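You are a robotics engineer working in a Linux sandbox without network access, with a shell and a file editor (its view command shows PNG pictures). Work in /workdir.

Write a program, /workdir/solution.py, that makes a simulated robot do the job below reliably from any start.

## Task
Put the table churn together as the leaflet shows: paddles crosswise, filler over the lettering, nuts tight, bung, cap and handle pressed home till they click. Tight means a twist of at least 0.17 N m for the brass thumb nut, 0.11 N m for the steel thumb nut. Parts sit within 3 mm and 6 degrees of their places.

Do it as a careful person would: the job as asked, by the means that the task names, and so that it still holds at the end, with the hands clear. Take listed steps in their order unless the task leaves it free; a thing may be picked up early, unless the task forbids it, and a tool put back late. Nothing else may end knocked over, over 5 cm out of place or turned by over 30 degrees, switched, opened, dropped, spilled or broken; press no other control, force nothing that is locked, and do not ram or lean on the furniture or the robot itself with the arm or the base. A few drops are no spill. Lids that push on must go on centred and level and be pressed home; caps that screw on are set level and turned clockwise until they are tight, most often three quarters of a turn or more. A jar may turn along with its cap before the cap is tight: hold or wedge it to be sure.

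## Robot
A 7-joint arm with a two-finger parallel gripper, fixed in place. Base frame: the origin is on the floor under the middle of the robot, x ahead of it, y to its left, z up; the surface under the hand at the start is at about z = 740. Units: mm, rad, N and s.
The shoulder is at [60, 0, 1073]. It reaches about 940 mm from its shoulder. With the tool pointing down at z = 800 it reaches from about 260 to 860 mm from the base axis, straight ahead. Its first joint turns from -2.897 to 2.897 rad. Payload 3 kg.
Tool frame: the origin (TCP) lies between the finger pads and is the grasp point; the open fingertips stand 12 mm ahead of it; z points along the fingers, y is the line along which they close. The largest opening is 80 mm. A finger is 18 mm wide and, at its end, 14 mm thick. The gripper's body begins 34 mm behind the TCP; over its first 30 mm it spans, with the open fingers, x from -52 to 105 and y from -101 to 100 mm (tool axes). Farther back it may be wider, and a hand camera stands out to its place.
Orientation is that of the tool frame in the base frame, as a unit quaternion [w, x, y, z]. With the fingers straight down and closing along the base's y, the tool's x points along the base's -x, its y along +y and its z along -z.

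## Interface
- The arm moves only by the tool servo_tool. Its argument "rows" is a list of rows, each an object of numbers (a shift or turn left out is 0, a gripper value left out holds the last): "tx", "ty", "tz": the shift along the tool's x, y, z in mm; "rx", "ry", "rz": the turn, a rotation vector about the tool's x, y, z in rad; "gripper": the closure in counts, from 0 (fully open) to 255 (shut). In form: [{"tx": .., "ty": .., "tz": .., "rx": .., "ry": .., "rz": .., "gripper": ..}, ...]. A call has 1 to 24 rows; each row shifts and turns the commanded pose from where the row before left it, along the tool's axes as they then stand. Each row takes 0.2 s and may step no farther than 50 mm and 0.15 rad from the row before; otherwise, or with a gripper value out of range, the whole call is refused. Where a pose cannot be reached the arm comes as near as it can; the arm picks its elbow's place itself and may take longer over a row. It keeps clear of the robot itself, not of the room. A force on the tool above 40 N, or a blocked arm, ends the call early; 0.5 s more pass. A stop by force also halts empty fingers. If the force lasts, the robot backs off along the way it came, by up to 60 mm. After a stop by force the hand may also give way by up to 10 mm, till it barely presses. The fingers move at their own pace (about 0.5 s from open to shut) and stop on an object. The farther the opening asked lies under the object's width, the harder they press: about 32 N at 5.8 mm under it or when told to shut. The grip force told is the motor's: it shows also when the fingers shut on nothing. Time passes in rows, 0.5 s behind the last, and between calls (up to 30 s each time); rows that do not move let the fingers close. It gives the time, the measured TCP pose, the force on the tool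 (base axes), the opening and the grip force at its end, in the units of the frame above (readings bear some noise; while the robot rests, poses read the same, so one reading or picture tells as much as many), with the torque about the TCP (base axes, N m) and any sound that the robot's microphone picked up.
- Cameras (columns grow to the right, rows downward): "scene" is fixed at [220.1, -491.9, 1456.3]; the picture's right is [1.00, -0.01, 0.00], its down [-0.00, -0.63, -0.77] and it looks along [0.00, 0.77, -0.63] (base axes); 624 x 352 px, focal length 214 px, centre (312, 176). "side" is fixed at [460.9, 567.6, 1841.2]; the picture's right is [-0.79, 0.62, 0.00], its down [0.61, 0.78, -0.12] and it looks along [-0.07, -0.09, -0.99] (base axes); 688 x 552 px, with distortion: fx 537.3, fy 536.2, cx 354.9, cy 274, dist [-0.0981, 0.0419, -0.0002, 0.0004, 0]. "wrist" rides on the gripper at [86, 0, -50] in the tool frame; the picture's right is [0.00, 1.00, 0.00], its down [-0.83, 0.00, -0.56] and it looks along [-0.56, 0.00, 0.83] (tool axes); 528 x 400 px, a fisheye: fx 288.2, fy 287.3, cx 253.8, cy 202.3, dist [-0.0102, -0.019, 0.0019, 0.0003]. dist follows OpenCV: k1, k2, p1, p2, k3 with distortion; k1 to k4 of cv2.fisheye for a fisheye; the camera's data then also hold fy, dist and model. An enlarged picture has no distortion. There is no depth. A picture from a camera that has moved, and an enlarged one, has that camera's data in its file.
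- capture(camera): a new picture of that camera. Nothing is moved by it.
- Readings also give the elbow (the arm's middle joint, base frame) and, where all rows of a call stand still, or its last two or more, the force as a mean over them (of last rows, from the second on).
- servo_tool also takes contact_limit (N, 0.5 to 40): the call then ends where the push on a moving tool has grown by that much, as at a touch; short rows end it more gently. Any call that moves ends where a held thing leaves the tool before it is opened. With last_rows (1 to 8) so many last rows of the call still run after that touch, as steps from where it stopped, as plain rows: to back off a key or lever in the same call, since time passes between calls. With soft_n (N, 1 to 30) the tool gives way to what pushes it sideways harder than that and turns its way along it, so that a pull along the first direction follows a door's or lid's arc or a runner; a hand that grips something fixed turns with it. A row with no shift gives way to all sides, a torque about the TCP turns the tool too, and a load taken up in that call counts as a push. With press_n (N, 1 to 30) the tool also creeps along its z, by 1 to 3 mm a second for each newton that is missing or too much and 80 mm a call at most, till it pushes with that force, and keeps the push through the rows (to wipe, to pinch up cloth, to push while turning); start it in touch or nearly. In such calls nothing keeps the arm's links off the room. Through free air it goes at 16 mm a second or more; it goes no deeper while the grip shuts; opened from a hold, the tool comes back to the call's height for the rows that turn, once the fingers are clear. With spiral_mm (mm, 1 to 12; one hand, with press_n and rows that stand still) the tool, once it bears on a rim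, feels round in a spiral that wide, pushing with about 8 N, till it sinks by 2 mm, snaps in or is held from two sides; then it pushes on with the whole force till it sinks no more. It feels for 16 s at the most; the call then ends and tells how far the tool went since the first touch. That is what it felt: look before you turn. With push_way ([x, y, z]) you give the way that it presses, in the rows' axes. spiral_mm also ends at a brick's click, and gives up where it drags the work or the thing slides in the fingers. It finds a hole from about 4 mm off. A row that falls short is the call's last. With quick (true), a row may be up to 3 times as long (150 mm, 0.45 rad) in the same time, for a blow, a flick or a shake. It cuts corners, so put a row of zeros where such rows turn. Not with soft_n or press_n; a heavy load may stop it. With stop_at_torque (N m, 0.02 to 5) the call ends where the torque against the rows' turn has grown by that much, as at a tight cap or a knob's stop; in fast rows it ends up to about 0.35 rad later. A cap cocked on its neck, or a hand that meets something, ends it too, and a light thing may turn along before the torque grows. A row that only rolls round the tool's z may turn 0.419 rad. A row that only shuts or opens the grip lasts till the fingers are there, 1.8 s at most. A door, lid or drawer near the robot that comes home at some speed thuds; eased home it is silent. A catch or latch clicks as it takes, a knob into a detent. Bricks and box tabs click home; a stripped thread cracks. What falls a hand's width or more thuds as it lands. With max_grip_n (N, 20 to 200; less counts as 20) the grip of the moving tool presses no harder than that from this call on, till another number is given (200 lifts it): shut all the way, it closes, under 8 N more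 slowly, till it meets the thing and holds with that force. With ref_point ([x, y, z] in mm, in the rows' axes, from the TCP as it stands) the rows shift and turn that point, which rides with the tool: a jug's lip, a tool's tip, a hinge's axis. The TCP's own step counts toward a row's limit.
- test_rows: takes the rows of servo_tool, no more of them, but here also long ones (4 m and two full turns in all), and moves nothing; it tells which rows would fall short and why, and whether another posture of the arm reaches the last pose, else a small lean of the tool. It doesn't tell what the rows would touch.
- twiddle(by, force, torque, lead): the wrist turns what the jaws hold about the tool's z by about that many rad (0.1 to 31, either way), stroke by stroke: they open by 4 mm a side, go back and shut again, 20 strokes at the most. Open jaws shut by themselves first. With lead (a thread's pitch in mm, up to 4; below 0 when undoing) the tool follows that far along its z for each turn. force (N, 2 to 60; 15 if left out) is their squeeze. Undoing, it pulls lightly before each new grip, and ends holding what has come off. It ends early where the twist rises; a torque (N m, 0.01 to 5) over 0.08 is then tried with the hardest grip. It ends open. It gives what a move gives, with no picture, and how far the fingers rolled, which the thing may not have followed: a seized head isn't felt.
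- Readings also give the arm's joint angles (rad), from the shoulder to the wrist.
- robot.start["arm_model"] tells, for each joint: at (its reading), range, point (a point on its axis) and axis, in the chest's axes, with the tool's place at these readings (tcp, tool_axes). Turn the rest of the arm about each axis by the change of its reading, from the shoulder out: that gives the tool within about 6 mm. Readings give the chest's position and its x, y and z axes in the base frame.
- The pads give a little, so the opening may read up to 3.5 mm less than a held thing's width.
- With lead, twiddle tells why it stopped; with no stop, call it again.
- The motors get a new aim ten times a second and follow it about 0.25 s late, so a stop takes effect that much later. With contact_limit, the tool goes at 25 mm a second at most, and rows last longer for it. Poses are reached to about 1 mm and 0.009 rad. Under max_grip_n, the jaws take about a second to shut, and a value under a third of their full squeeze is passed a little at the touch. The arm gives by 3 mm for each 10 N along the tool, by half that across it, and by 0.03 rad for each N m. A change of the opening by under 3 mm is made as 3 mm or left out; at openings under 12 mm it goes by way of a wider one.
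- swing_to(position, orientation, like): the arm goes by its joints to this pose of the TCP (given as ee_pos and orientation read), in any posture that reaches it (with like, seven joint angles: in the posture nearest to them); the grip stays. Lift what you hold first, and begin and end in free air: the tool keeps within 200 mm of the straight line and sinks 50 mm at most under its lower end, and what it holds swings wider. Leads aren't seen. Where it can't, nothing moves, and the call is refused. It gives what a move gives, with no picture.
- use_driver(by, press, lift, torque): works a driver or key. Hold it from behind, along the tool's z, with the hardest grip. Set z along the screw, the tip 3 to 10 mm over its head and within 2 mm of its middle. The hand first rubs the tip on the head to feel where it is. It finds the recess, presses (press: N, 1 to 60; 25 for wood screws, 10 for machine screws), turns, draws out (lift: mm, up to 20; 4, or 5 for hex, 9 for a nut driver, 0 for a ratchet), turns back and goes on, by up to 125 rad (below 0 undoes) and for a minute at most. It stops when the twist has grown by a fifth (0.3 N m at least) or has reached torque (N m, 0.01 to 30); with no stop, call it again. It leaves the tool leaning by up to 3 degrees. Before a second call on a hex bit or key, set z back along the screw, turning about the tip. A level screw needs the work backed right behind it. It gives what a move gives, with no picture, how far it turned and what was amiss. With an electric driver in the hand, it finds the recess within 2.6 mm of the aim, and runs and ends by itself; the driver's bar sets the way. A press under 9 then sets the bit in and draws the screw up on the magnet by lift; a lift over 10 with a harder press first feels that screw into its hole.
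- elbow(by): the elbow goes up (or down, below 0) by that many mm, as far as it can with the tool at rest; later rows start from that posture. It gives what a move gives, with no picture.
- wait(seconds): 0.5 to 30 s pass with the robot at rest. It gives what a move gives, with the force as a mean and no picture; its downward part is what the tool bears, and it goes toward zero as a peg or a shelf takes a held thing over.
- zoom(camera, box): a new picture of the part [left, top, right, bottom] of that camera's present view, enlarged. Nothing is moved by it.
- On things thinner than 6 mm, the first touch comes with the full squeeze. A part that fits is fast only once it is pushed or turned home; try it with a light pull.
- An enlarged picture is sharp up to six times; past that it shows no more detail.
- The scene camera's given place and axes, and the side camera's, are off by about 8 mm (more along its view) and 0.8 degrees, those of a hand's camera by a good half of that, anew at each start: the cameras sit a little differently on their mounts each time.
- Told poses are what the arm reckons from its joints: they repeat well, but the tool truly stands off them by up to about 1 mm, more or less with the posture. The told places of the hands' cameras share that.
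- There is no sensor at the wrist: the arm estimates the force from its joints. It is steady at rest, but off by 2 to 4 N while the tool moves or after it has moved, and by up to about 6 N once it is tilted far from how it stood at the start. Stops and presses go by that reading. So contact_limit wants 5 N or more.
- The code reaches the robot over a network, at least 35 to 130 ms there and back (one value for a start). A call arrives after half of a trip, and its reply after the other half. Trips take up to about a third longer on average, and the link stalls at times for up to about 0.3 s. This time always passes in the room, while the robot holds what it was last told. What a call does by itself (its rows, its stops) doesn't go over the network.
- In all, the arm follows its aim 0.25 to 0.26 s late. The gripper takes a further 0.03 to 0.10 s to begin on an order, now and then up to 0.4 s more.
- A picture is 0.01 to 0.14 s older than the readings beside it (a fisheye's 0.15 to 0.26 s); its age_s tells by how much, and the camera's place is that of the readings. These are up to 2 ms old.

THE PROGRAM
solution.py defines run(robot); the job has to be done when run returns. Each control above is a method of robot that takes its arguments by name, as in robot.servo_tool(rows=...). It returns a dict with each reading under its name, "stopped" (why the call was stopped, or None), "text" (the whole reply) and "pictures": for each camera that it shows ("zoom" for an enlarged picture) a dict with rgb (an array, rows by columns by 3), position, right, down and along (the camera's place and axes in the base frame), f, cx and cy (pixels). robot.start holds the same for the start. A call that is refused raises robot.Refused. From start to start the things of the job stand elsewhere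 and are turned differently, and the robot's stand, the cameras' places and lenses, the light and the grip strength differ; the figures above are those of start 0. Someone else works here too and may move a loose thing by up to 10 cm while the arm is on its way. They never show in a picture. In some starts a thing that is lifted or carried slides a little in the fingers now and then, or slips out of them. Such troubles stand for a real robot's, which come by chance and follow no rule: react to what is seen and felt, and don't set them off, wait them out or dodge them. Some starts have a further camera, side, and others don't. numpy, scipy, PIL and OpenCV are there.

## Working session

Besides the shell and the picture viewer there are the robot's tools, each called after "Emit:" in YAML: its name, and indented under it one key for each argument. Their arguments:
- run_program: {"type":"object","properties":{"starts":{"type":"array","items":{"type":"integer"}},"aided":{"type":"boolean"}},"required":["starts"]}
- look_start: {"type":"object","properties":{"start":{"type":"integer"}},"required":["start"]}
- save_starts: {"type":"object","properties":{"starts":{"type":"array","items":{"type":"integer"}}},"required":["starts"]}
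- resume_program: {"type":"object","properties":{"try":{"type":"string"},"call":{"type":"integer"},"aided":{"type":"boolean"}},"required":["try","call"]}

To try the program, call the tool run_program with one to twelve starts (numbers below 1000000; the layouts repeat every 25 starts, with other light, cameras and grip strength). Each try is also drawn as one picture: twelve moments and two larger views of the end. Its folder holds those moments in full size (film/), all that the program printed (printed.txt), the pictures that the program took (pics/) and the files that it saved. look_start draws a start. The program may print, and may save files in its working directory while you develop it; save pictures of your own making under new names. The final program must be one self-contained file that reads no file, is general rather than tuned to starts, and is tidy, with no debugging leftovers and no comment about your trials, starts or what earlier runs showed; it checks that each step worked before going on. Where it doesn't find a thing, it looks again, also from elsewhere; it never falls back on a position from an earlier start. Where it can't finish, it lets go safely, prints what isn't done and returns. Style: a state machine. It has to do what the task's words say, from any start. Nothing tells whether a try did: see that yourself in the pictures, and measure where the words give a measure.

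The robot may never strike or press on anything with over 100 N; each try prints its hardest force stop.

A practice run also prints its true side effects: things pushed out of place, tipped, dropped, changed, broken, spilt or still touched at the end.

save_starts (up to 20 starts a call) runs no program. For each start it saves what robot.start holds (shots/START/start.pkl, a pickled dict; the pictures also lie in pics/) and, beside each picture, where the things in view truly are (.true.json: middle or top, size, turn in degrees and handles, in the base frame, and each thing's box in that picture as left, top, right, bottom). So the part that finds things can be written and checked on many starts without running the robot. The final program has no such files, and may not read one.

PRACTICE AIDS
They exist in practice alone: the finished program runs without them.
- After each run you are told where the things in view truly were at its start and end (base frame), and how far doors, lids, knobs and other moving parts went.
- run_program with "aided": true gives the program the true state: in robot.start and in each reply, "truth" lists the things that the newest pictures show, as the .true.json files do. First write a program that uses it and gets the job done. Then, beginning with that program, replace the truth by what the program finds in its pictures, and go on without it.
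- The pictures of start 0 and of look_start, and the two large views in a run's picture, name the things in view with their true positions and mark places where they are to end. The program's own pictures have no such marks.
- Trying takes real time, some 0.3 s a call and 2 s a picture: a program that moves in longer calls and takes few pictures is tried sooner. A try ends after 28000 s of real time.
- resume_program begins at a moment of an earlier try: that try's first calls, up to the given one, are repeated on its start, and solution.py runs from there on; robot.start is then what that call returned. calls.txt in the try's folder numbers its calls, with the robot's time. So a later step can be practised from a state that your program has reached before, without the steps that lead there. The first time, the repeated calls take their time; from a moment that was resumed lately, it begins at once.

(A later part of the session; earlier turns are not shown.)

```bash
cd /workdir; cat src/p4_parts.py src/p5_table.py
```

```text
# ---------------------------------------------------------------- the parts and the leaflet's steps

@dataclass
class Pinch:
    """The line or face on which a leaning hand may take a part; with no axis to close along, it is round there."""
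    low: tuple
    high: tuple
    width: float
    axis: np.ndarray = None
    play: float = 0.0       # how far off that axis the fingers may close on an upright part
    floor: float = 0.0      # the height of the part's own shoulder that the fingertips have to clear

    def points(self):
        return np.array(list(product(*[spaced(a, b, 1) for a, b in zip(self.low, self.high)])))


@dataclass(eq=False)
class Kind:
    """A sort of part and how it is gripped, in its own axes."""
    name: str
    shape: Shape
    tint: tuple             # of its main body, against the table's colour
    area: float             # that it covers on the table
    symmetry: int = 0       # how often it matches itself in a turn; 0 if it is round
    width: float = 0.0      # between the fingers, for a grip from straight above
    grip: tuple = (0, 0)    # (x, z) of the tool's point in that grip
    grip_turns: int = 24    # how many ways round the fingers may take it so
    pinches: tuple = ()
    falls: tuple = ()       # (pitch, roll) of the other attitudes in which it comes to rest
    likeness: tuple = ()    # changes of pose after which it looks nearly the same

    def turns(self, count):
        """So many turns to the full circle, as far as they differ for this kind."""
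        return around(max(1, count // self.symmetry), 2 * np.pi / self.symmetry) if self.symmetry else np.zeros(1)


def round_kind(name, shape, tint, area, width, grip, waist, falls, likeness=()):
    pinch = Pinch((0, 0, waist[0]), (0, 0, waist[1]), width)
    return Kind(name, shape, tint, area, 0, width, (0, grip), 24, (pinch,), falls, likeness)


def nut_kind(name, radius, height, tint, area, grip):
    return round_kind(name, nut_shape(radius, height), tint, area, round(2 * radius - 0.6, 1), grip, (3, height),
                      (ON_SIDE, ON_HEAD), (pose(height * Z) @ turn(X, np.pi),))


PALE_WOOD, DARK_WOOD, BRASS, STEEL = (0.16, 0.3, -0.1), (0.46, 0.32, -0.9), (0.25, 0.65, -0.5), (0.03, 0.03, -0.4)
ON_SIDE, ON_HEAD = (QUARTER, 0), (np.pi, 0)
CROCK = Kind('crock', crock_shape(), (0.5, 0.42, -0.9), 14000, 2)
HOLDER = Kind('spindle holder', holder_shape(), (0.3, 0.28, -0.45), 3700, 4)
SPINDLE = Kind('spindle', spindle_shape(), STEEL, 1500, 4, 10, (0, 128), 4,
               (Pinch((0, -5, 110), (0, 5, 130), 10, X), Pinch((-5, 0, 110), (5, 0, 130), 10, Y)),
               ((1.61, 0), (1.75, 0)), (pose(158 * Z) @ turn(X, np.pi),))
PADDLE = Kind('paddle', paddle_shape(), PALE_WOOD, 1300, 2, 24, (0, 22), 2,
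              (Pinch((0, 0, 6), (0, 0, 24), 24, Y, 0.5),
               *[Pinch((26 * side, 0, 0), (50 * side, 0, 24), 8, Y) for side in (-1, 1)],
               *[Pinch((26 * side, -4, 12), (50 * side, 4, 12), 24, Z) for side in (-1, 1)]),
              ((QUARTER, QUARTER), (QUARTER, QUARTER + 0.16), (QUARTER, QUARTER - 0.16), ON_SIDE))
LID = Kind('lid', lid_shape(), PALE_WOOD, 13500, 1, 26, (30, 21.5), 2,
           (*[Pinch((15 * side, 0, 10), (35 * side, 0, BAR_TOP), 26, Y, 0, DISC_TOP) for side in (-1, 1)],
            Pinch((0, POST_Y, 24), (0, POST_Y, 41), 8, None, 0, BAR_TOP)))
WHEEL = Kind('wheel', wheel_shape(), (0.8, 0.15, -1.0), 3600, 1, 20, (0, 22), 2,
             (Pinch((0, 0, 8), (0, 0, WHEEL_HUB), 20, Y, 0.5, 6.5),), (), tuple(turn(Z, a) for a in around(4)[1:]))
PINION = Kind('pinion', pinion_shape(), BRASS, 600, 4, 21, (0, 22), 24, (Pinch((0, 0, 0), (0, 0, 20), 21, None, 0, 8),),
              (ON_SIDE, (QUARTER, 0.17), (QUARTER, 0.35), ON_HEAD), (turn(Z, -np.pi / 6), turn(Z, np.pi / 6)))
BRASS_NUT = nut_kind('brass nut', 11.45, 14, BRASS, 420, 16)
STEEL_NUT = nut_kind('steel nut', 10.45, 12, STEEL, 370, 15)
COLLAR = round_kind('collar', collar_shape(), DARK_WOOD, 550, 25.8, 15, (0, 14), (ON_SIDE,))
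BUNG = round_kind('bung', bung_shape(), PALE_WOOD, 680, 29, 24, (8, 23), (ON_SIDE, ON_HEAD))
CAP = round_kind('cap', cap_shape(), (0.2, 0.1, -1.3), 280, 18, 16, (0, 13.5), (ON_SIDE, ON_HEAD))
HANDLE = round_kind('handle', handle_shape(), DARK_WOOD, 800, 21, 35, (24, 37), ((1.46, 0),))
STUD = stud_shape()


@dataclass(eq=False)
class Thing:
    kind: Kind
    frame: np.ndarray
    mounted: bool = False
    slack: float = 0.0      # the turns that a nut can still make freely

    @property
    def place(self):
        return self.frame[:3, 3]

    @property
    def cloud(self):
        return apply(self.frame, self.kind.shape.cloud)


class Finish(Enum):
    REST = auto()       # set down on its seat
    SLIDE = auto()      # let go on the spindle, to slide down to its seat
    PRESS = auto()      # pressed home till it clicks
    RUN_DOWN = auto()   # turned till it nearly bears, so that the lid stays level
    TIGHTEN = auto()    # turned till it is tight, and its fellow after it


@dataclass
class Step:
    """A part goes to its seat on a base; it meets peg or hole at the height entry, both in the base's axes."""
    name: str
    kind: Kind
    base: Kind
    seat: tuple
    entry: float
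    finish: Finish = Finish.REST
    proud: float = 0.0      # how far over its seat the fingers leave it
    torque: float = 0.0


HOLDER_FLOOR, FOOT, LID_SEAT = 4.3, 8.0, 100.0
STEPS = (
    Step('spindle', SPINDLE, CROCK, (0, 0, FOOT), BEARING_TOP),
    Step('first paddle', PADDLE, SPINDLE, (0, 0, FLANGE[1]), SPINDLE_LENGTH, Finish.SLIDE, 79),
    Step('collar', COLLAR, SPINDLE, (0, 0, FLANGE[1] + 24), SPINDLE_LENGTH, Finish.SLIDE, 62),
    Step('second paddle', PADDLE, SPINDLE, (0, 0, FLANGE[1] + 38), SPINDLE_LENGTH, Finish.SLIDE, 41),
    Step('lid', LID, CROCK, (0, 0, LID_SEAT), FOOT + SPINDLE_LENGTH),
    Step('first brass nut', BRASS_NUT, LID, (STUD_X, 0, LUG_TOP), STUD_TOP - LID_SEAT, Finish.RUN_DOWN, 6.2),
    Step('second brass nut', BRASS_NUT, LID, (-STUD_X, 0, LUG_TOP), STUD_TOP - LID_SEAT, Finish.TIGHTEN, 6.2, 0.17),
    Step('bung', BUNG, LID, (0, FILLER_Y, 0), DISC_TOP, Finish.PRESS, 5),
    Step('pinion', PINION, SPINDLE, (0, 0, LID_SEAT + BAR_TOP - FOOT), SPINDLE_LENGTH),
    Step('cap', CAP, SPINDLE, (0, 0, 140), SPINDLE_LENGTH, Finish.PRESS, 2),
    Step('wheel', WHEEL, LID, (0, POST_Y, POST_BOSS), POST_TOP),
    Step('steel nut', STEEL_NUT, LID, (0, POST_Y, 43), POST_TOP, Finish.TIGHTEN, 6.2, 0.11),
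    Step('handle', HANDLE, WHEEL, (CRANK_X, 0, CRANK_BOSS), CRANK_TOP, Finish.PRESS, 1),
)


# ---------------------------------------------------------------- what lies on the table

def tints(colours, white):
    """Red over green, green over blue and lightness, as logarithms against the table's colour."""
    red, green, blue = np.moveaxis(np.log((colours + 8) / (white + 8)), -1, 0)
    return np.stack([red - green, green - blue, green], -1)


def table_white(views):
    pixels = np.vstack([cv2.blur(view.image, (5, 5))[:320:6, ::6].reshape(-1, 3) for view in views])
    return np.median(pixels[pixels[:, 2] > np.percentile(pixels[:, 2], 65)], 0)


def disc(radius):
    return cv2.getStructuringElement(cv2.MORPH_ELLIPSE, (2 * radius + 1,) * 2)


def bare_table(view, white):
    """The mask of the pixels that show the bare table."""
    tint = tints(cv2.GaussianBlur(view.image, (0, 0), 1.0), white)
    slope = np.hypot(*np.gradient(tint[..., 2]))
    marked = (np.hypot(tint[..., 0], tint[..., 1]) > 0.15) | (tint[..., 2] < -0.9) | (slope > 0.035)
    height, width = marked.shape
    coarse = np.stack(np.meshgrid(np.arange(2, width, 4), np.arange(2, height, 4)), -1)
    open_view = view.shows(view.on_level(coarse, TABLE).reshape(-1, 3), margin=0).reshape(coarse.shape[:2])
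    open_view = cv2.resize(cv2.erode(np.uint8(open_view), disc(3)), (width, height), interpolation=cv2.INTER_NEAREST)
    plain = open_view & (1 - cv2.morphologyEx(np.uint8(marked), cv2.MORPH_CLOSE, disc(3)))
    _, labels, stats, _ = cv2.connectedComponentsWithStats(plain, connectivity=4)
    return np.uint8(plain & (stats[labels, cv2.CC_STAT_AREA] > 7000))


class TableMap:
    """A grid over the table: what no view showed bare is covered, till a known thing explains it."""
    CELL, HALF = 2.0, 1100.0

    def __init__(self, views, white):
        bare = np.zeros((int(2 * self.HALF / self.CELL),) * 2, np.uint8)
        for view in views:
            corners = np.float32([(0, 0), (1, 0), (1, 1), (0, 1)]) * np.float32(view.image.shape[1::-1])
            warp = cv2.getPerspectiveTransform(corners, np.float32(self.cells(view.on_level(corners, TABLE + 9))))
            bare |= cv2.warpPerspective(bare_table(view, white), warp, bare.shape, flags=cv2.INTER_NEAREST)
        _, labels = cv2.connectedComponents(bare, connectivity=4)
        self.covered = np.uint8(labels != np.bincount(labels[bare > 0], minlength=2).argmax())

    def cells(self, points):
        return (points[..., :2] - SHOULDER[:2] + self.HALF) / self.CELL

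    def cover(self, points, grid=None):
        """Whether the table is covered at each of the points."""
        cells = np.clip(np.round(self.cells(points)).astype(int), 0, len(self.covered) - 1)
        return (self.covered if grid is None else grid)[cells[..., 1], cells[..., 0]] > 0

    def patches(self, at_edges=False):
        """The points of each covered patch in reach that is small enough to be a part; at_edges adds bumps on larger ones."""
        covered = cv2.morphologyEx(self.covered, cv2.MORPH_OPEN, disc(1))
        if at_edges:
            covered = cv2.morphologyEx(covered & ~cv2.morphologyEx(covered, cv2.MORPH_OPEN, disc(38)), cv2.MORPH_OPEN, disc(3))
        _, labels, stats, _ = cv2.connectedComponentsWithStats(covered, connectivity=4)
        areas, patches = stats[:, cv2.CC_STAT_AREA] * self.CELL ** 2, []
        for label in np.flatnonzero((70 < areas) & (areas < 45000)):
            flat = np.argwhere(labels == label)[:, ::-1] * self.CELL - self.HALF + SHOULDER[:2]
            patches.append(np.c_[flat, np.full(len(flat), TABLE)])
        return sorted((p for p in patches if 250 < distance_out(p.mean(0)) < 960), key=lambda p: bearing(p[0]))

    def explain(self, thing):
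        hull = cv2.convexHull(np.round(self.cells(thing.cloud)).astype(np.int32))
        cv2.fillConvexPoly(self.covered, hull, 0)
        cv2.polylines(self.covered, [hull], True, 0, 7)

    def scenery(self):
        """Points over whatever else stands on the table, taken to rise steeply from its front edge."""
        distances = spaced(300, 1080, 7)
        points = np.array([place_at(a, distances[:, None]) for a in spaced(-np.pi, np.pi, 0.018)])
        grid = self.covered
        for operation, radius in ((cv2.MORPH_OPEN, 2), (cv2.MORPH_CLOSE, 12), (cv2.MORPH_OPEN, 6)):
            grid = cv2.morphologyEx(grid, operation, disc(radius))
        covered = self.cover(points, grid)
        depth = distances - np.maximum.accumulate(np.where(covered, -np.inf, distances), axis=1)
        top = points[covered & (depth < 280)] + np.minimum(10 + 1.4 * depth[covered & (depth < 280)], 270)[:, None] * Z
        return np.vstack([top, points[covered & (depth < 10)] + 5 * Z])


def footprint(thing):
    """The table's cells under a thing."""
    cells = np.unique(np.round(thing.cloud[:, :2] / TableMap.CELL), axis=0)
    return np.c_[cells * TableMap.CELL, np.full(len(cells), TABLE)]


def tint_match(view, kind, frame, white):
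    """From 0 to 1: how well the colour at that pose suits the kind."""
    points = apply(frame, kind.shape.patch)
    points = points[view.shows(points)]
    if len(points) < 6:
        return 0.0
    tint = tints(np.median(view.colours(view.project(points)[None])[0], 0), white)
    return np.exp(-0.5 * np.linalg.norm((tint - kind.tint) / (0.25, 0.3, 0.9)) ** 2)


def lettering(view, frame, others):
    """The share of blue on the crock's wall at its -y side, or None if the view doesn't face that."""
    ways = np.array([heading(a - QUARTER) for a in spaced(-0.55, 0.55, 0.015)])
    points = apply(frame, np.vstack([63.2 * ways + z * Z for z in spaced(18, 62, 1)]))
    shown = view.shows(points, [(CROCK.shape, frame), *others])
    if shown.mean() < 0.5 or unit(view.camera[:3, 3] - points.mean(0)) @ frame[:3, 1] > -0.25:
        return None
    colours = view.colours(view.project(points[shown])[None])[0]
    return np.mean(tints(colours, np.median(colours, 0))[:, :2].sum(1) < -0.3)


def on_table(kind, frame):
    """The pose raised or lowered till the part touches the table."""
    return shifted(frame, (TABLE - apply(frame, kind.shape.cloud)[:, 2].min()) * Z)


def resting_poses(kind, place, pitch, roll):
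    """The part in that attitude, turned all ways, with its middle over the place."""
    frame = turn(Y, pitch) @ turn(Z, roll)
    frame = on_table(kind, shifted(frame, -apply(frame, kind.shape.middle)))
    count = max(24, round(np.ptp(kind.shape.cloud, axis=0).max() * (0.6 if kind.symmetry < 2 else 1.2)))
    return [standing(place * (1, 1, 0), a) @ frame for a in (kind.turns(count) if pitch in (0, np.pi) else around(count))]


def freedom(kind, frame):
    """How far a fit may shift and turn a part that rests on the table."""
    if abs(frame[2, 2]) < 0.99:
        return FREE, FREE, 1.0, 0.05, 0.05, 0.3
    return FREE, FREE, 0.5, FIXED, FIXED, 1.0 if kind.symmetry else FIXED


def locate_part(views, kind, starts, reach, spread, others):
    """Like locate, and then tells the part's pose from those that look nearly the same."""
    best = locate(views, kind.shape, starts, reach, spread, others)
    rivals = [locate(views, kind.shape, [best[0] @ change], min(reach, 4), spread, others, count=2) for change in kind.likeness]
    return max([best, *rivals], key=lambda item: item[1])


def recognise(view, kind, patch, white, others, fallen):
    """The best pose of that kind within the patch, and how well edges and colour bear it out."""
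    reach = 7 + np.sqrt(max(len(patch) * TableMap.CELL ** 2 - 1.5 * kind.area, 0.003 * kind.area)) + 22 * (kind is SPINDLE)
    attitudes = [(0, 0), *kind.falls] if fallen or kind is HANDLE else [(0, 0)]
    starts = [resting_poses(kind, patch.mean(0), *attitude) for attitude in attitudes[kind is SPINDLE:]]
    frame, agreed = max((locate_part([view], kind, poses, reach, freedom(kind, poses[0]), others) for poses in starts),
                        key=lambda item: item[1], default=(None, 0.0))
    return frame, agreed and agreed * (0.6 + 0.4 * tint_match(view, kind, frame, white))
```

```bash
cd /workdir; cat src/p1_shapes.py src/p2_vision.py
```

```text
# ---------------------------------------------------------------- shapes

@dataclass
class Block:
    """A box along the shape's axes, with the bores that go through it."""
    x: tuple
    y: tuple
    z: tuple
    bores: tuple = ()

    def crossing(self, start, way, grow):
        low, high = np.array([self.x, self.y, self.z], float).T
        a, b = (low - grow - start) / way, (high + grow - start) / way
        return np.minimum(a, b).max(1), np.maximum(a, b).min(1)

    def points(self):
        sides = [spaced(*side, 5) for side in (self.x, self.y, self.z)]
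        return np.stack(np.meshgrid(*sides), -1).reshape(-1, 3)


@dataclass
class Round:
    """An upright cylinder, with the bores that go through it."""
    radius: float
    z: tuple
    x: float = 0.0
    y: float = 0.0
    bores: tuple = ()

    def crossing(self, start, way, grow):
        offset, flat = start[:, :2] - (self.x, self.y), way[:, :2]
        speed = (flat ** 2).sum(1)
        middle = -(offset * flat).sum(1) / speed
        half = np.sqrt(np.maximum(middle ** 2 - ((offset ** 2).sum(1) - (self.radius + grow) ** 2) / speed, 0))
        a, b = (self.z[0] - grow - start[:, 2]) / way[:, 2], (self.z[1] + grow - start[:, 2]) / way[:, 2]
        return np.maximum(middle - half, np.minimum(a, b)), np.minimum(middle + half, np.maximum(a, b))

    def points(self):
        inner = max([b.radius for b in self.bores if isinstance(b, Round) and b.x == b.y == 0], default=0)
        return np.array([(self.x + r * np.cos(a), self.y + r * np.sin(a), z)
                         for r in spaced(inner, self.radius, 8) for a in around(int(1.6 * r) + 6)
                         for z in spaced(*self.z, 8)])


class Shape:
    """A thing's creases and curved skins, which show as edges, and the solids that fill it."""

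    def __init__(self, pitch, *solids):
        self.pitch, self.solids, self.skins = pitch, solids, []
        self.creases, self.tangents = np.zeros((0, 3)), np.zeros((0, 3))
        self.cloud = np.vstack([solid.points() for solid in solids])
        self.low, self.high = self.cloud.min(0), self.cloud.max(0)
        self.middle = (self.low + self.high) / 2
        body = solids[0].points()
        radius = (body[:, 0].max() + max(body[:, 0].max() / 2, np.hypot(*body[:, :2].T).min())) / 2
        self.patch = np.array([radius * heading(a) + (body[:, 2].max() - 1) * Z for a in around(24)])

    def _add(self, points, tangents):
        self.creases = np.vstack([self.creases, points])
        self.tangents = np.vstack([self.tangents, np.broadcast_to(tangents, points.shape)])

    def ring(self, radius, z, x=0.0, y=0.0, plane=(X, Y)):
        angles = around(max(16, int(2 * np.pi * radius / self.pitch)))[:, None]
        cos, sin = np.cos(angles), np.sin(angles)
        self._add((x, y, z) + radius * (cos * plane[0] + sin * plane[1]), cos * plane[1] - sin * plane[0])

    def line(self, *corners):
        for a, b in zip(np.array(corners[:-1], float), np.array(corners[1:], float)):
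            count = max(2, round(np.linalg.norm(b - a) / self.pitch))
            self._add(a + (np.arange(count)[:, None] + 1) / (count + 1) * (b - a), unit(b - a))

    def square(self, half, z):
        self.line(*[(a * half, b * half, z) for a, b in ((1, 1), (-1, 1), (-1, -1), (1, -1), (1, 1))])

    def skin(self, *profile, x=0.0, y=0.0):
        """A smooth surface of revolution through the (radius, z) points, which run upward."""
        rows = []
        for a, b in zip(np.array(profile[:-1], float), np.array(profile[1:], float)):
            count, way = max(1, round(np.linalg.norm(b - a) / self.pitch)), unit(b - a)
            rows += [(*(a + (i + 1) / count * (b - a)), way[1], -way[0]) for i in range(count)]
        radius, z, outward, upward = np.array(rows).T[:, :, None, None]
        ways = np.array([heading(a) for a in around(int(np.clip(2 * np.pi * radius.max() / self.pitch, 48, 96)))])
        self.skins.append(((x, y, 0) + radius * ways + z * Z, outward * ways + upward * Z))

    def edges(self, eye):
        """Points and tangents of the creases and of the skins' outlines as seen from the eye."""
        points, tangents = [self.creases], [self.tangents]
        for places, normals in self.skins:
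            facing = (unit(eye - places) * normals).sum(2)
            flank, crest = np.zeros((2, *facing.shape), bool)
            for step in (1, -1):
                beside = np.roll(facing, step, 1)
                flank |= (facing * beside < 0) & (abs(facing) <= abs(beside))
            crest[:-1] = facing[:-1] * facing[1:] < 0
            points += [places[flank], places[crest]]
            tangents += [unit(np.cross(normals[flank], eye - places[flank])), unit(np.cross(normals[crest], Z))]
        return np.vstack(points), np.vstack(tangents)

    def hides(self, points, eye, grow):
        """Which of the points this shape, grown by so much, hides from the eye."""
        way = unit(eye - points) + 1e-9
        far = np.linalg.norm(eye - points, axis=1)
        hidden = np.zeros(len(points), bool)
        for solid in self.solids:
            enter, leave = solid.crossing(points, way, grow)
            enter, leave = np.maximum(enter, 0), np.minimum(leave, far)
            length = leave - enter
            for bore in solid.bores:
                a, b = bore.crossing(points, way, -grow)
                length -= np.maximum(np.minimum(b, leave) - np.maximum(a, enter), 0)
            hidden |= length > 0.01
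        return hidden


THROUGH = (-50, 200)
SQUARE_BORE = Block((-5.4, 5.4), (-5.4, 5.4), THROUGH)
STUD_X, STUD_TOP, RIM, BEARING_TOP = 78.0, 128.0, 98.2, 25.8
SPINDLE_LENGTH, FLANGE = 152.0, (18.5, 21.5)
BAR_TOP, LUG_TOP, DISC_TOP, FILLER_Y, POST_Y, POST_BOSS, POST_TOP = 21.7, 11.6, 7.6, -37.2, 46.0, 22.0, 53.0
WHEEL_HUB, CRANK_X, CRANK_BOSS, CRANK_TOP = 19.7, 27.6, 24.0, 40.0


def crock_shape():
    lugs = [Block(x, (-8.8, 8.8), (72, 98.4)) for x in ((-87.6, -62), (62, 87.6))]
    studs = [Round(2.95, (98, STUD_TOP - 0.7), x) for x in (-STUD_X, STUD_X)]
    shape = Shape(4, Round(62.5, (0, RIM), bores=(Round(56, THROUGH),)), Round(12.75, (0, BEARING_TOP)), *lugs, *studs)
    shape.ring(56, RIM)
    shape.skin((63, 88), (63, 96.4), (62.5, 97.7), (61.2, RIM), (58, RIM))
    shape.skin((63, 4), (63, 66))
    shape.pitch = 2
    shape.ring(12.75, BEARING_TOP)
    for side in (-1, 1):
        shape.line((side * 63, -8.6, 98.3), (side * 87.4, -8.6, 98.3), (side * 87.4, 8.6, 98.3), (side * 63, 8.6, 98.3))
        shape.skin((2.95, 101), (2.95, STUD_TOP - 2), x=side * STUD_X)
        for y in (-8.6, 8.6):
            shape.line((side * 87.4, y, 75), (side * 87.4, y, 97))
    return shape


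def spindle_shape():
    shape = Shape(3, Round(4, (0, FLANGE[0])), Round(9.5, FLANGE), Block((-5, 5), (-5, 5), (21, 136)),
                  Block((-3, 3), (-3, 3), (135.5, 140)), Round(3, (139.5, 150.8)), Round(1.8, (150, SPINDLE_LENGTH)))
    corners = ((1, 1), (-1, 1), (-1, -1), (1, -1))
    for a, b in corners:
        shape.line((5 * a, 5 * b, 22), (5 * a, 5 * b, 136))
    shape.pitch = 1.2
    for a, b in corners:
        shape.line((5 * a, 5 * b, 136), (3 * a, 3 * b, 140))
    shape.square(3, 140)
    for ring in ((3.5, 0), (9.5, FLANGE[0]), (9.5, FLANGE[1])):
        shape.ring(*ring)
    shape.skin((4, 1), (4, FLANGE[0] - 1))
    shape.ring(1.8, SPINDLE_LENGTH)
    shape.skin((3, 141), (3, 150.5))
    return shape


def paddle_shape():
    blades = [Block(x, (-3.95, 3.95), (0, 24)) for x in ((-50, -10), (10, 50))]
    shape = Shape(2, Round(12, (0, 24), bores=(SQUARE_BORE,)), *blades)
    shape.ring(12, 24)
    shape.ring(12, 0)
    for side in (-1, 1):
        for z in (0, 24):
            shape.line((side * 12, -3.95, z), (side * 50, -3.95, z), (side * 50, 3.95, z), (side * 12, 3.95, z))
        for y in (-3.95, 3.95):
            shape.line((side * 50, y, 0), (side * 50, y, 24))
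    shape.pitch = 1
    shape.square(5.4, 24)
    shape.square(5.4, 0)
    return shape


def collar_shape():
    shape = Shape(1.2, Round(12.9, (0, 14), bores=(Round(7.5, THROUGH),)))
    shape.skin((12.9, 1), (12.9, 13))
    for z, inward in ((0, 1), (14, -1)):
        shape.ring(12.8, z + 0.3 * inward)
        shape.ring(7.5, z + inward)
    return shape


def lid_shape():
    middle = Round(7.7, THROUGH)
    shape = Shape(4, Round(61.8, (0, DISC_TOP), bores=(middle, Round(11.3, THROUGH, y=FILLER_Y))),
                  Block((-66, 66), (-13, 13), (7, BAR_TOP), (middle,)),
                  Block((-90, -62), (-13, 13), (0, LUG_TOP)), Block((62, 90), (-13, 13), (0, LUG_TOP)),
                  Round(9, (7, POST_BOSS), y=POST_Y), Round(4, (21, 41), y=POST_Y), Round(2.9, (40, POST_TOP), y=POST_Y))
    shape.ring(61.8, DISC_TOP)
    shape.line(*[(66 * a, 13 * b, BAR_TOP) for a, b in ((1, 1), (-1, 1), (-1, -1), (1, -1), (1, 1))])
    for side in (-1, 1):
        shape.line((-59, 13 * side, DISC_TOP), (59, 13 * side, DISC_TOP))
        shape.line(*[(side * x, y, LUG_TOP) for x, y in ((66, -13), (90, -13), (90, 13), (66, 13))])
    shape.pitch = 1.6
    for side in (-1, 1):
        shape.ring(3.7, LUG_TOP, x=side * STUD_X)
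    shape.ring(7.7, BAR_TOP)
    shape.ring(11.3, DISC_TOP, y=FILLER_Y)
    shape.ring(9, POST_BOSS, y=POST_Y)
    shape.ring(9, DISC_TOP, y=POST_Y)
    shape.skin((4, 24), (4, 40), y=POST_Y)
    shape.skin((2.9, 43), (2.9, 52), y=POST_Y)
    return shape


def nut_shape(radius, height):
    shape = Shape(1.0, Round(radius, (3, height), bores=(Round(3.28, THROUGH),)), Round(6.65, (0, 3.5), bores=(Round(4.2, THROUGH),)))
    shape.ring(radius, height)
    shape.ring(radius, 3)
    shape.skin((radius, 3.5), (radius, height - 0.5))
    shape.pitch = 0.6
    for ring in ((3.28, height), (3.28, 0.85), (4.2, 0), (6.65, 0), (7.15, 0.5)):
        shape.ring(*ring)
    return shape


def bung_shape():
    shape = Shape(1.3, Round(13.9, (7.9, 23.4)), Round(9.42, (0, 8.4)))
    shape.ring(14.4, 7.9)
    shape.ring(9.42, 0)
    shape.skin((14.5, 8.4), (14.5, 22.45), (14.03, 23.53), (12.95, 24), (11.95, 24.01))
    return shape


def pinion_shape():
    shape = Shape(1.0, Round(10.5, (0, 20), bores=(SQUARE_BORE,)), Round(11.5, (0, 7.9), bores=(SQUARE_BORE,)))
    shape.ring(10.5, 20)
    shape.square(5.4, 20)
    shape.square(5.4, 0)
    shape.skin((10.5, 9), (10.5, 19.5))
    for angle in around(12) + np.pi / 12:
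        tooth = [(11.5, -1.5, 8), (14.4, -0.95, 8), (14.4, 0.95, 8), (11.5, 1.5, 8)]
        shape.line(*apply(turn(Z, angle), tooth))
    return shape


def cap_shape():
    shape = Shape(1.0, Round(9, (0, 13.6)), Round(4, (13, 16.5)))
    shape.ring(9, 0)
    shape.ring(9, 13.6)
    shape.skin((9, 0.5), (9, 13.1))
    return shape


def wheel_shape():
    spokes = Block((-26, 26), (-3.5, 3.5), (0, 5)), Block((-3.5, 3.5), (-26, 26), (0, 5))
    shape = Shape(1.8, Round(33, (0, 6.5), bores=(Round(25, THROUGH),)), Round(10, (0, WHEEL_HUB)), *spokes,
                  Block((9, 24), (-3.5, 3.5), (0, 13)), Round(6, (0, CRANK_BOSS), CRANK_X),
                  Round(3, (23, CRANK_TOP - 0.8), CRANK_X))
    shape.ring(25, 6.5)
    for angle in around(4)[1:]:
        for y in (-3.5, 3.5):
            shape.line(*apply(turn(Z, angle), [(10, y, 5), (24.5, y, 5)]))
    shape.pitch = 1.0
    shape.ring(9.7, WHEEL_HUB)
    shape.ring(4.3, WHEEL_HUB)
    shape.ring(5.8, CRANK_BOSS, CRANK_X)
    shape.skin((6, 8), (6, CRANK_BOSS - 1), x=CRANK_X)
    shape.skin((3, CRANK_BOSS + 1), (3, CRANK_TOP - 1.5), x=CRANK_X)
    return shape


def handle_shape():
    shape = Shape(1.2, Round(8, (0, 22)), Round(9.2, (22, 39.5)), Round(10.45, (26.5, 36)), Round(6, (39, 41.5)))
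    shape.skin((8, 1), (8, 18), (10.5, 26.5), (10.5, 36), (10.2, 37.6), (9.2, 39.3), (7.4, 40.8), (4.5, 41.7))
    shape.ring(7.8, 0.3)
    shape.ring(8, 18)
    return shape


def holder_shape():
    shape = Shape(3, Block((-30, 30), (-30, 30), (0, 18), (Round(4.5, THROUGH),)))
    shape.square(30, 18)
    shape.square(30, 0)
    return shape


def stud_shape():
    shape = Shape(0.8, Round(2.95, (-16, -0.7)))
    shape.skin((2.95, -14), (2.95, -1.5))
    return shape


@lru_cache(maxsize=None)
def hand_shape(opening):
    """The gripper and its camera in the tool frame, with the edges of the finger pads."""
    blocks = [Block((-22, 22), (-104, 104), (-48, -34)), Block((-33, 33), (-104, 104), (-100, -48))]
    for side in (-1, 1):
        for half, (near, far), z in ((9, (0, 14.5), (-5, 12)), (10, (7, 19), (-15, -5)), (10.5, (12, 27), (-34, -15))):
            blocks.append(Block((-half, half), tuple(sorted(side * (opening / 2 + y) for y in (near, far))), z))
    shape = Shape(1.0, *blocks)
    for side in (-1, 1):
        face, back = side * opening / 2, side * (opening / 2 + 9.5)
        shape.line((9, back, -4), (9, back, 8))
        shape.line((9, face + side, 9.8), (9, back, 9.8))
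        shape.line((-9, face + side * 1.5, -4.8), (-9, back - side * 2, -4.8))
    return shape


# ---------------------------------------------------------------- pictures and fitting

FREE, FIXED = 1e3, 1e-4
SURE = 0.42     # the agreement from which a fit is believed
ON_TABLE = (FREE, FREE, 0.3, FIXED, FIXED, 1.0)


class View:
    """An enlarged wrist picture with the tool's pose; the mount is shared and refined in place."""

    def __init__(self, picture, tool, opening, mount, load=None):
        self.image = picture['rgb'].astype(np.float32)
        self.focal, self.centre = picture['f'], np.array([picture['cx'], picture['cy']]) - 0.5
        self.tool, self.mount, self.hand = tool, mount, hand_shape(round(opening, 1))
        self.blinds = [(self.hand, tool)] + ([(load[0], tool @ load[1])] if load else [])
        self._maps = {}

    @property
    def camera(self):
        return self.tool @ self.mount

    def project(self, points):
        seen = apply(inverse(self.camera), points)
        return seen[..., :2] / np.maximum(seen[..., 2:], 1.0) * self.focal + self.centre

    def on_level(self, pixels, z):
        flat = (np.asarray(pixels, float) - self.centre) / self.focal
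        ways = np.concatenate([flat, np.ones_like(flat[..., :1])], -1) @ self.camera[:3, :3].T
        return self.camera[:3, 3] + ways * (z - self.camera[2, 3]) / ways[..., 2:]

    def scale(self, point):
        """Pixels to the millimetre at that point."""
        return self.focal / max(apply(inverse(self.camera), point)[2], 1.0)

    def shows(self, points, others=(), margin=4):
        pixels, eye = self.project(points), self.camera[:3, 3]
        shown = ((pixels > margin) & (pixels < np.array(self.image.shape[1::-1]) - margin)).all(1)
        for shape, frame in [*self.blinds, *others]:
            shown &= ~shape.hides(apply(inverse(frame), points), apply(inverse(frame), eye), 0.3)
        return shown

    def colours(self, pixels):
        pixels = np.atleast_3d(pixels.T).T.astype(np.float32)
        return cv2.remap(self.image, pixels[..., 0], pixels[..., 1], cv2.INTER_LINEAR, borderMode=cv2.BORDER_REPLICATE)

    def edges(self, shape, frame, others=()):
        """The shape's visible edge points in the base frame, their pixels and their normals there."""
        eye = apply(inverse(frame), self.camera[:3, 3])
        local, tangents = shape.edges(eye)
        points = apply(frame, local)
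        shown = shape is self.hand or self.shows(points, others) & ~shape.hides(local, eye, -0.15)
        points, tangents = points[shown].reshape(-1, 3), tangents[shown].reshape(-1, 3) @ frame[:3, :3].T
        pixels = self.project(points)
        along = unit(self.project(points + 0.1 * tangents) - pixels)
        return points, pixels, along[:, ::-1] * (-1, 1)

    def nearest_edges(self, pixels, normals, radius):
        """How far along each normal the picture's likeliest edge lies, and its strength from 0 to 1."""
        steps = np.arange(-np.ceil(radius) - 2, np.ceil(radius) + 2.1, 0.5)
        across, along = pixels[:, None] + normals[:, None] * steps[:, None], normals[:, None, ::-1] * (1, -1)
        profile = sum(self.colours(across + offset * along) for offset in (-2, -1, 0, 1, 2)) / 5
        slope = 2 * np.linalg.norm(gaussian_filter1d(profile, 1.6, axis=1, order=1), axis=2)
        before, here, after = slope[:, :-2], slope[:, 1:-1], slope[:, 2:]
        strength = ((here >= before) & (here > after) & (here > 1.5)) * here / (here + 5)
        best = (strength * np.exp(-1.4 * (steps[1:-1] / radius) ** 2)).argmax(1)
        before, here, after, strength = (a[np.arange(len(best)), best] for a in (before, here, after, strength))
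        return steps[1:-1][best] + np.clip(0.25 * (before - after) / (before - 2 * here + after - 1e-6), -0.5, 0.5), strength

    def edge_maps(self, slack):
        """For twelve directions of the normal: the strongest such edge within slack pixels."""
        if slack not in self._maps:
            smooth = cv2.GaussianBlur(self.image, (0, 0), 0.9)
            gx, gy = (cv2.Sobel(smooth, cv2.CV_32F, a, 1 - a, scale=1 / 8) for a in (1, 0))
            cos, sin = (gx * gx - gy * gy).sum(2), 2 * (gx * gy).sum(2)
            power = np.hypot(cos, sin) + 1e-6
            strength = power / (power + 25)
            disc = cv2.getStructuringElement(cv2.MORPH_ELLIPSE, (2 * slack + 1,) * 2)
            maps = [strength * np.maximum((cos * np.cos(a) + sin * np.sin(a)) / power, 0) ** 3 for a in around(12)]
            self._maps[slack] = np.array([cv2.blur(cv2.dilate(m.astype(np.float32), disc), (slack + 1 | 1,) * 2) for m in maps])
        return self._maps[slack]

    def equations(self, shape, frame, others, radius, pivot):
        """Rows that tie a small shift and turn of the shape, in the pivot's axes, to the edges found."""
        points, pixels, normals = self.edges(shape, frame, others)
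        if len(points) < 8:
            return np.zeros((0, 6)), np.zeros(0), np.zeros(0), 1.0
        offsets, strength = self.nearest_edges(pixels, normals, radius)
        seen = apply(inverse(self.camera), points)
        pull = np.c_[normals, -(normals * seen[:, :2]).sum(1) / seen[:, 2]] * self.focal / seen[:, 2:]
        pull = pull @ self.camera[:3, :3].T @ pivot[:3, :3]
        rows = np.c_[pull, np.cross(apply(inverse(pivot), points), pull)]
        return rows, offsets, strength, np.hypot(0.45, 0.08 * self.scale(points.mean(0)))


def solve(blocks, error, spread, radius):
    """The robust least-squares step for blocks of edge equations and a prior of that spread."""
    prior = 1 / np.asarray(spread, float) ** 2
    step = np.zeros(len(prior))
    for _ in range(5):
        matrix, vector = np.diag(prior), -prior * error
        for rows, offsets, strength, noise in blocks:
            weight = strength / (1 + ((offsets - rows @ step) / max(noise, radius / 4)) ** 2) / noise ** 2
            weight = weight * min(1, 60 / max(len(rows), 1))
            matrix, vector = matrix + (rows.T * weight) @ rows, vector + (rows.T * weight) @ offsets
        step = np.linalg.solve(matrix, vector)
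    return step


def nudge(pivot, step):
    return pivot @ pose(step[:3], rotation(step[3:])) @ inverse(pivot)


def departure(frame, prior, pivot):
    change = inverse(pivot) @ frame @ inverse(prior) @ pivot
    return np.r_[change[:3, 3], rotation_vector(change[:3, :3])]


def agreement(blocks):
    """The share of a model's edges that the pictures bear out."""
    hits = [strength * np.exp(-0.5 * (offsets / (1.6 * noise)) ** 2) for _, offsets, strength, noise in blocks]
    return sum(h.sum() for h in hits) / max(sum(map(len, hits)), 25)


def fit(views, shape, frame, spread, others=(), pivot=None, prior=None, radii=(6, 4, 3, 2)):
    """Refines a pose; spread tells how far it may shift and turn from the prior in the pivot's axes."""
    prior = frame if prior is None else prior
    pivot = pose(prior[:3, 3]) if pivot is None else pivot
    for radius in radii:
        blocks = [view.equations(shape, frame, others, radius, pivot) for view in views]
        frame = rigid(nudge(pivot, solve(blocks, departure(frame, prior, pivot), spread, radius)) @ frame)
    return frame, agreement([view.equations(shape, frame, others, 3, pivot) for view in views])


def search(view, shape, starts, reach, ways, others, count, cells=12):
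    """The likeliest poses among the starts, each shifted by up to reach along the two ways."""
    scale = view.scale(apply(starts[0], shape.middle))
    pitch = max(min(reach / cells, 3.0), 1.5 / scale)
    maps = view.edge_maps(int(np.clip(round(0.6 * pitch * scale), 1, 8)))
    line = pitch * np.arange(-round(reach / pitch), round(reach / pitch) + 1)
    shifts = np.stack(np.meshgrid(line, line), -1).reshape(-1, 2) @ np.array(ways)
    found = []
    for start in starts:
        points, _, normals = view.edges(shape, start, others)
        if len(points) < 8:
            continue
        every = len(points) // 160 + 1
        bins = np.round(np.arctan2(normals[::every, 1], normals[::every, 0]) * 12 / np.pi).astype(int) % 12
        pixels = np.round(view.project(points[::every] + shifts[:, None])).astype(int)
        pixels = np.clip(pixels, 0, np.array(maps.shape[:0:-1]) - 1)
        scores = maps[bins, pixels[..., 1], pixels[..., 0]].mean(1)
        for _ in range(2):
            best = scores.argmax()
            found.append((scores[best], shifted(start, shifts[best])))
            scores[np.linalg.norm(shifts - shifts[best], axis=1) < 2.5 * pitch] = -1
    return [frame for _, frame in sorted(found, key=lambda item: -item[0])[:count]]


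def locate(views, shape, starts, reach, spread=ON_TABLE, others=(), ways=(X, Y), count=3, **options):
    """Searches the first view, fits in all of them and gives the best pose with its agreement."""
    guesses = search(views[0], shape, starts, reach, ways, others, count)
    fits = [fit(views, shape, guess, spread, others, **options) for guess in guesses]
    return max(fits, key=lambda item: item[1], default=(starts[0], 0.0))


def pad_view(views):
    """From pictures of one framing: the dark finger pads alone, with all that is lighter wiped out."""
    view = copy.copy(views[0])
    lightest = np.max([v.image for v in views], 0).mean(2, keepdims=True)
    view.image, view._maps = np.minimum(lightest, 0.75 * np.median(lightest)).repeat(3, 2), {}
    return view


def calibrate_on_pads(view):
    """Shifts the camera's mount till the finger pads show where they are."""
    starts = [shifted(view.tool, depth * view.camera[:3, 2]) for depth in spaced(-14, 14, 2)]
    hand, agreed = locate([view], view.hand, starts, 12, (FREE,) * 3 + (FIXED,) * 3, (), view.camera[:3, :2].T, 6, radii=(3, 2, 2))
    if agreed > SURE:
        view.mount[:3, 3] -= apply(inverse(view.tool), hand[:3, 3])
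    return agreed > SURE


def calibrate(views, pads, shape, frame):
    """Refines the camera's mount from views of one standing thing and of the finger pads."""
    mount, first, start = pads.mount, pads.mount.copy(), frame
    spread = (4, 4, 4, 0.015, 0.015, 0.015, FREE, FREE, 1.0, 0.002, 0.002, 1.0)
    for radius in (12, 9, 6, 4, 3, 2, 2):
        blocks, pivot = [], pose(start[:3, 3])
        for view in views:
            rows, *rest = view.equations(shape, frame, (), radius, pivot)
            blocks.append((np.c_[-view.equations(shape, frame, (), radius, view.camera)[0], rows], *rest))
        rows, *rest = pads.equations(pads.hand, pads.tool, (), min(radius, 4), pads.camera)
        blocks += [(np.c_[-rows, 0 * rows], *rest)] * 3
        step = solve(blocks, np.r_[departure(mount, first, first), departure(frame, start, pivot)], spread, radius)
        mount[:] = mount @ pose(step[:3], rotation(step[3:6]))
        frame = nudge(pivot, step[6:]) @ frame
    return frame, agreement(blocks[:len(views)])
```

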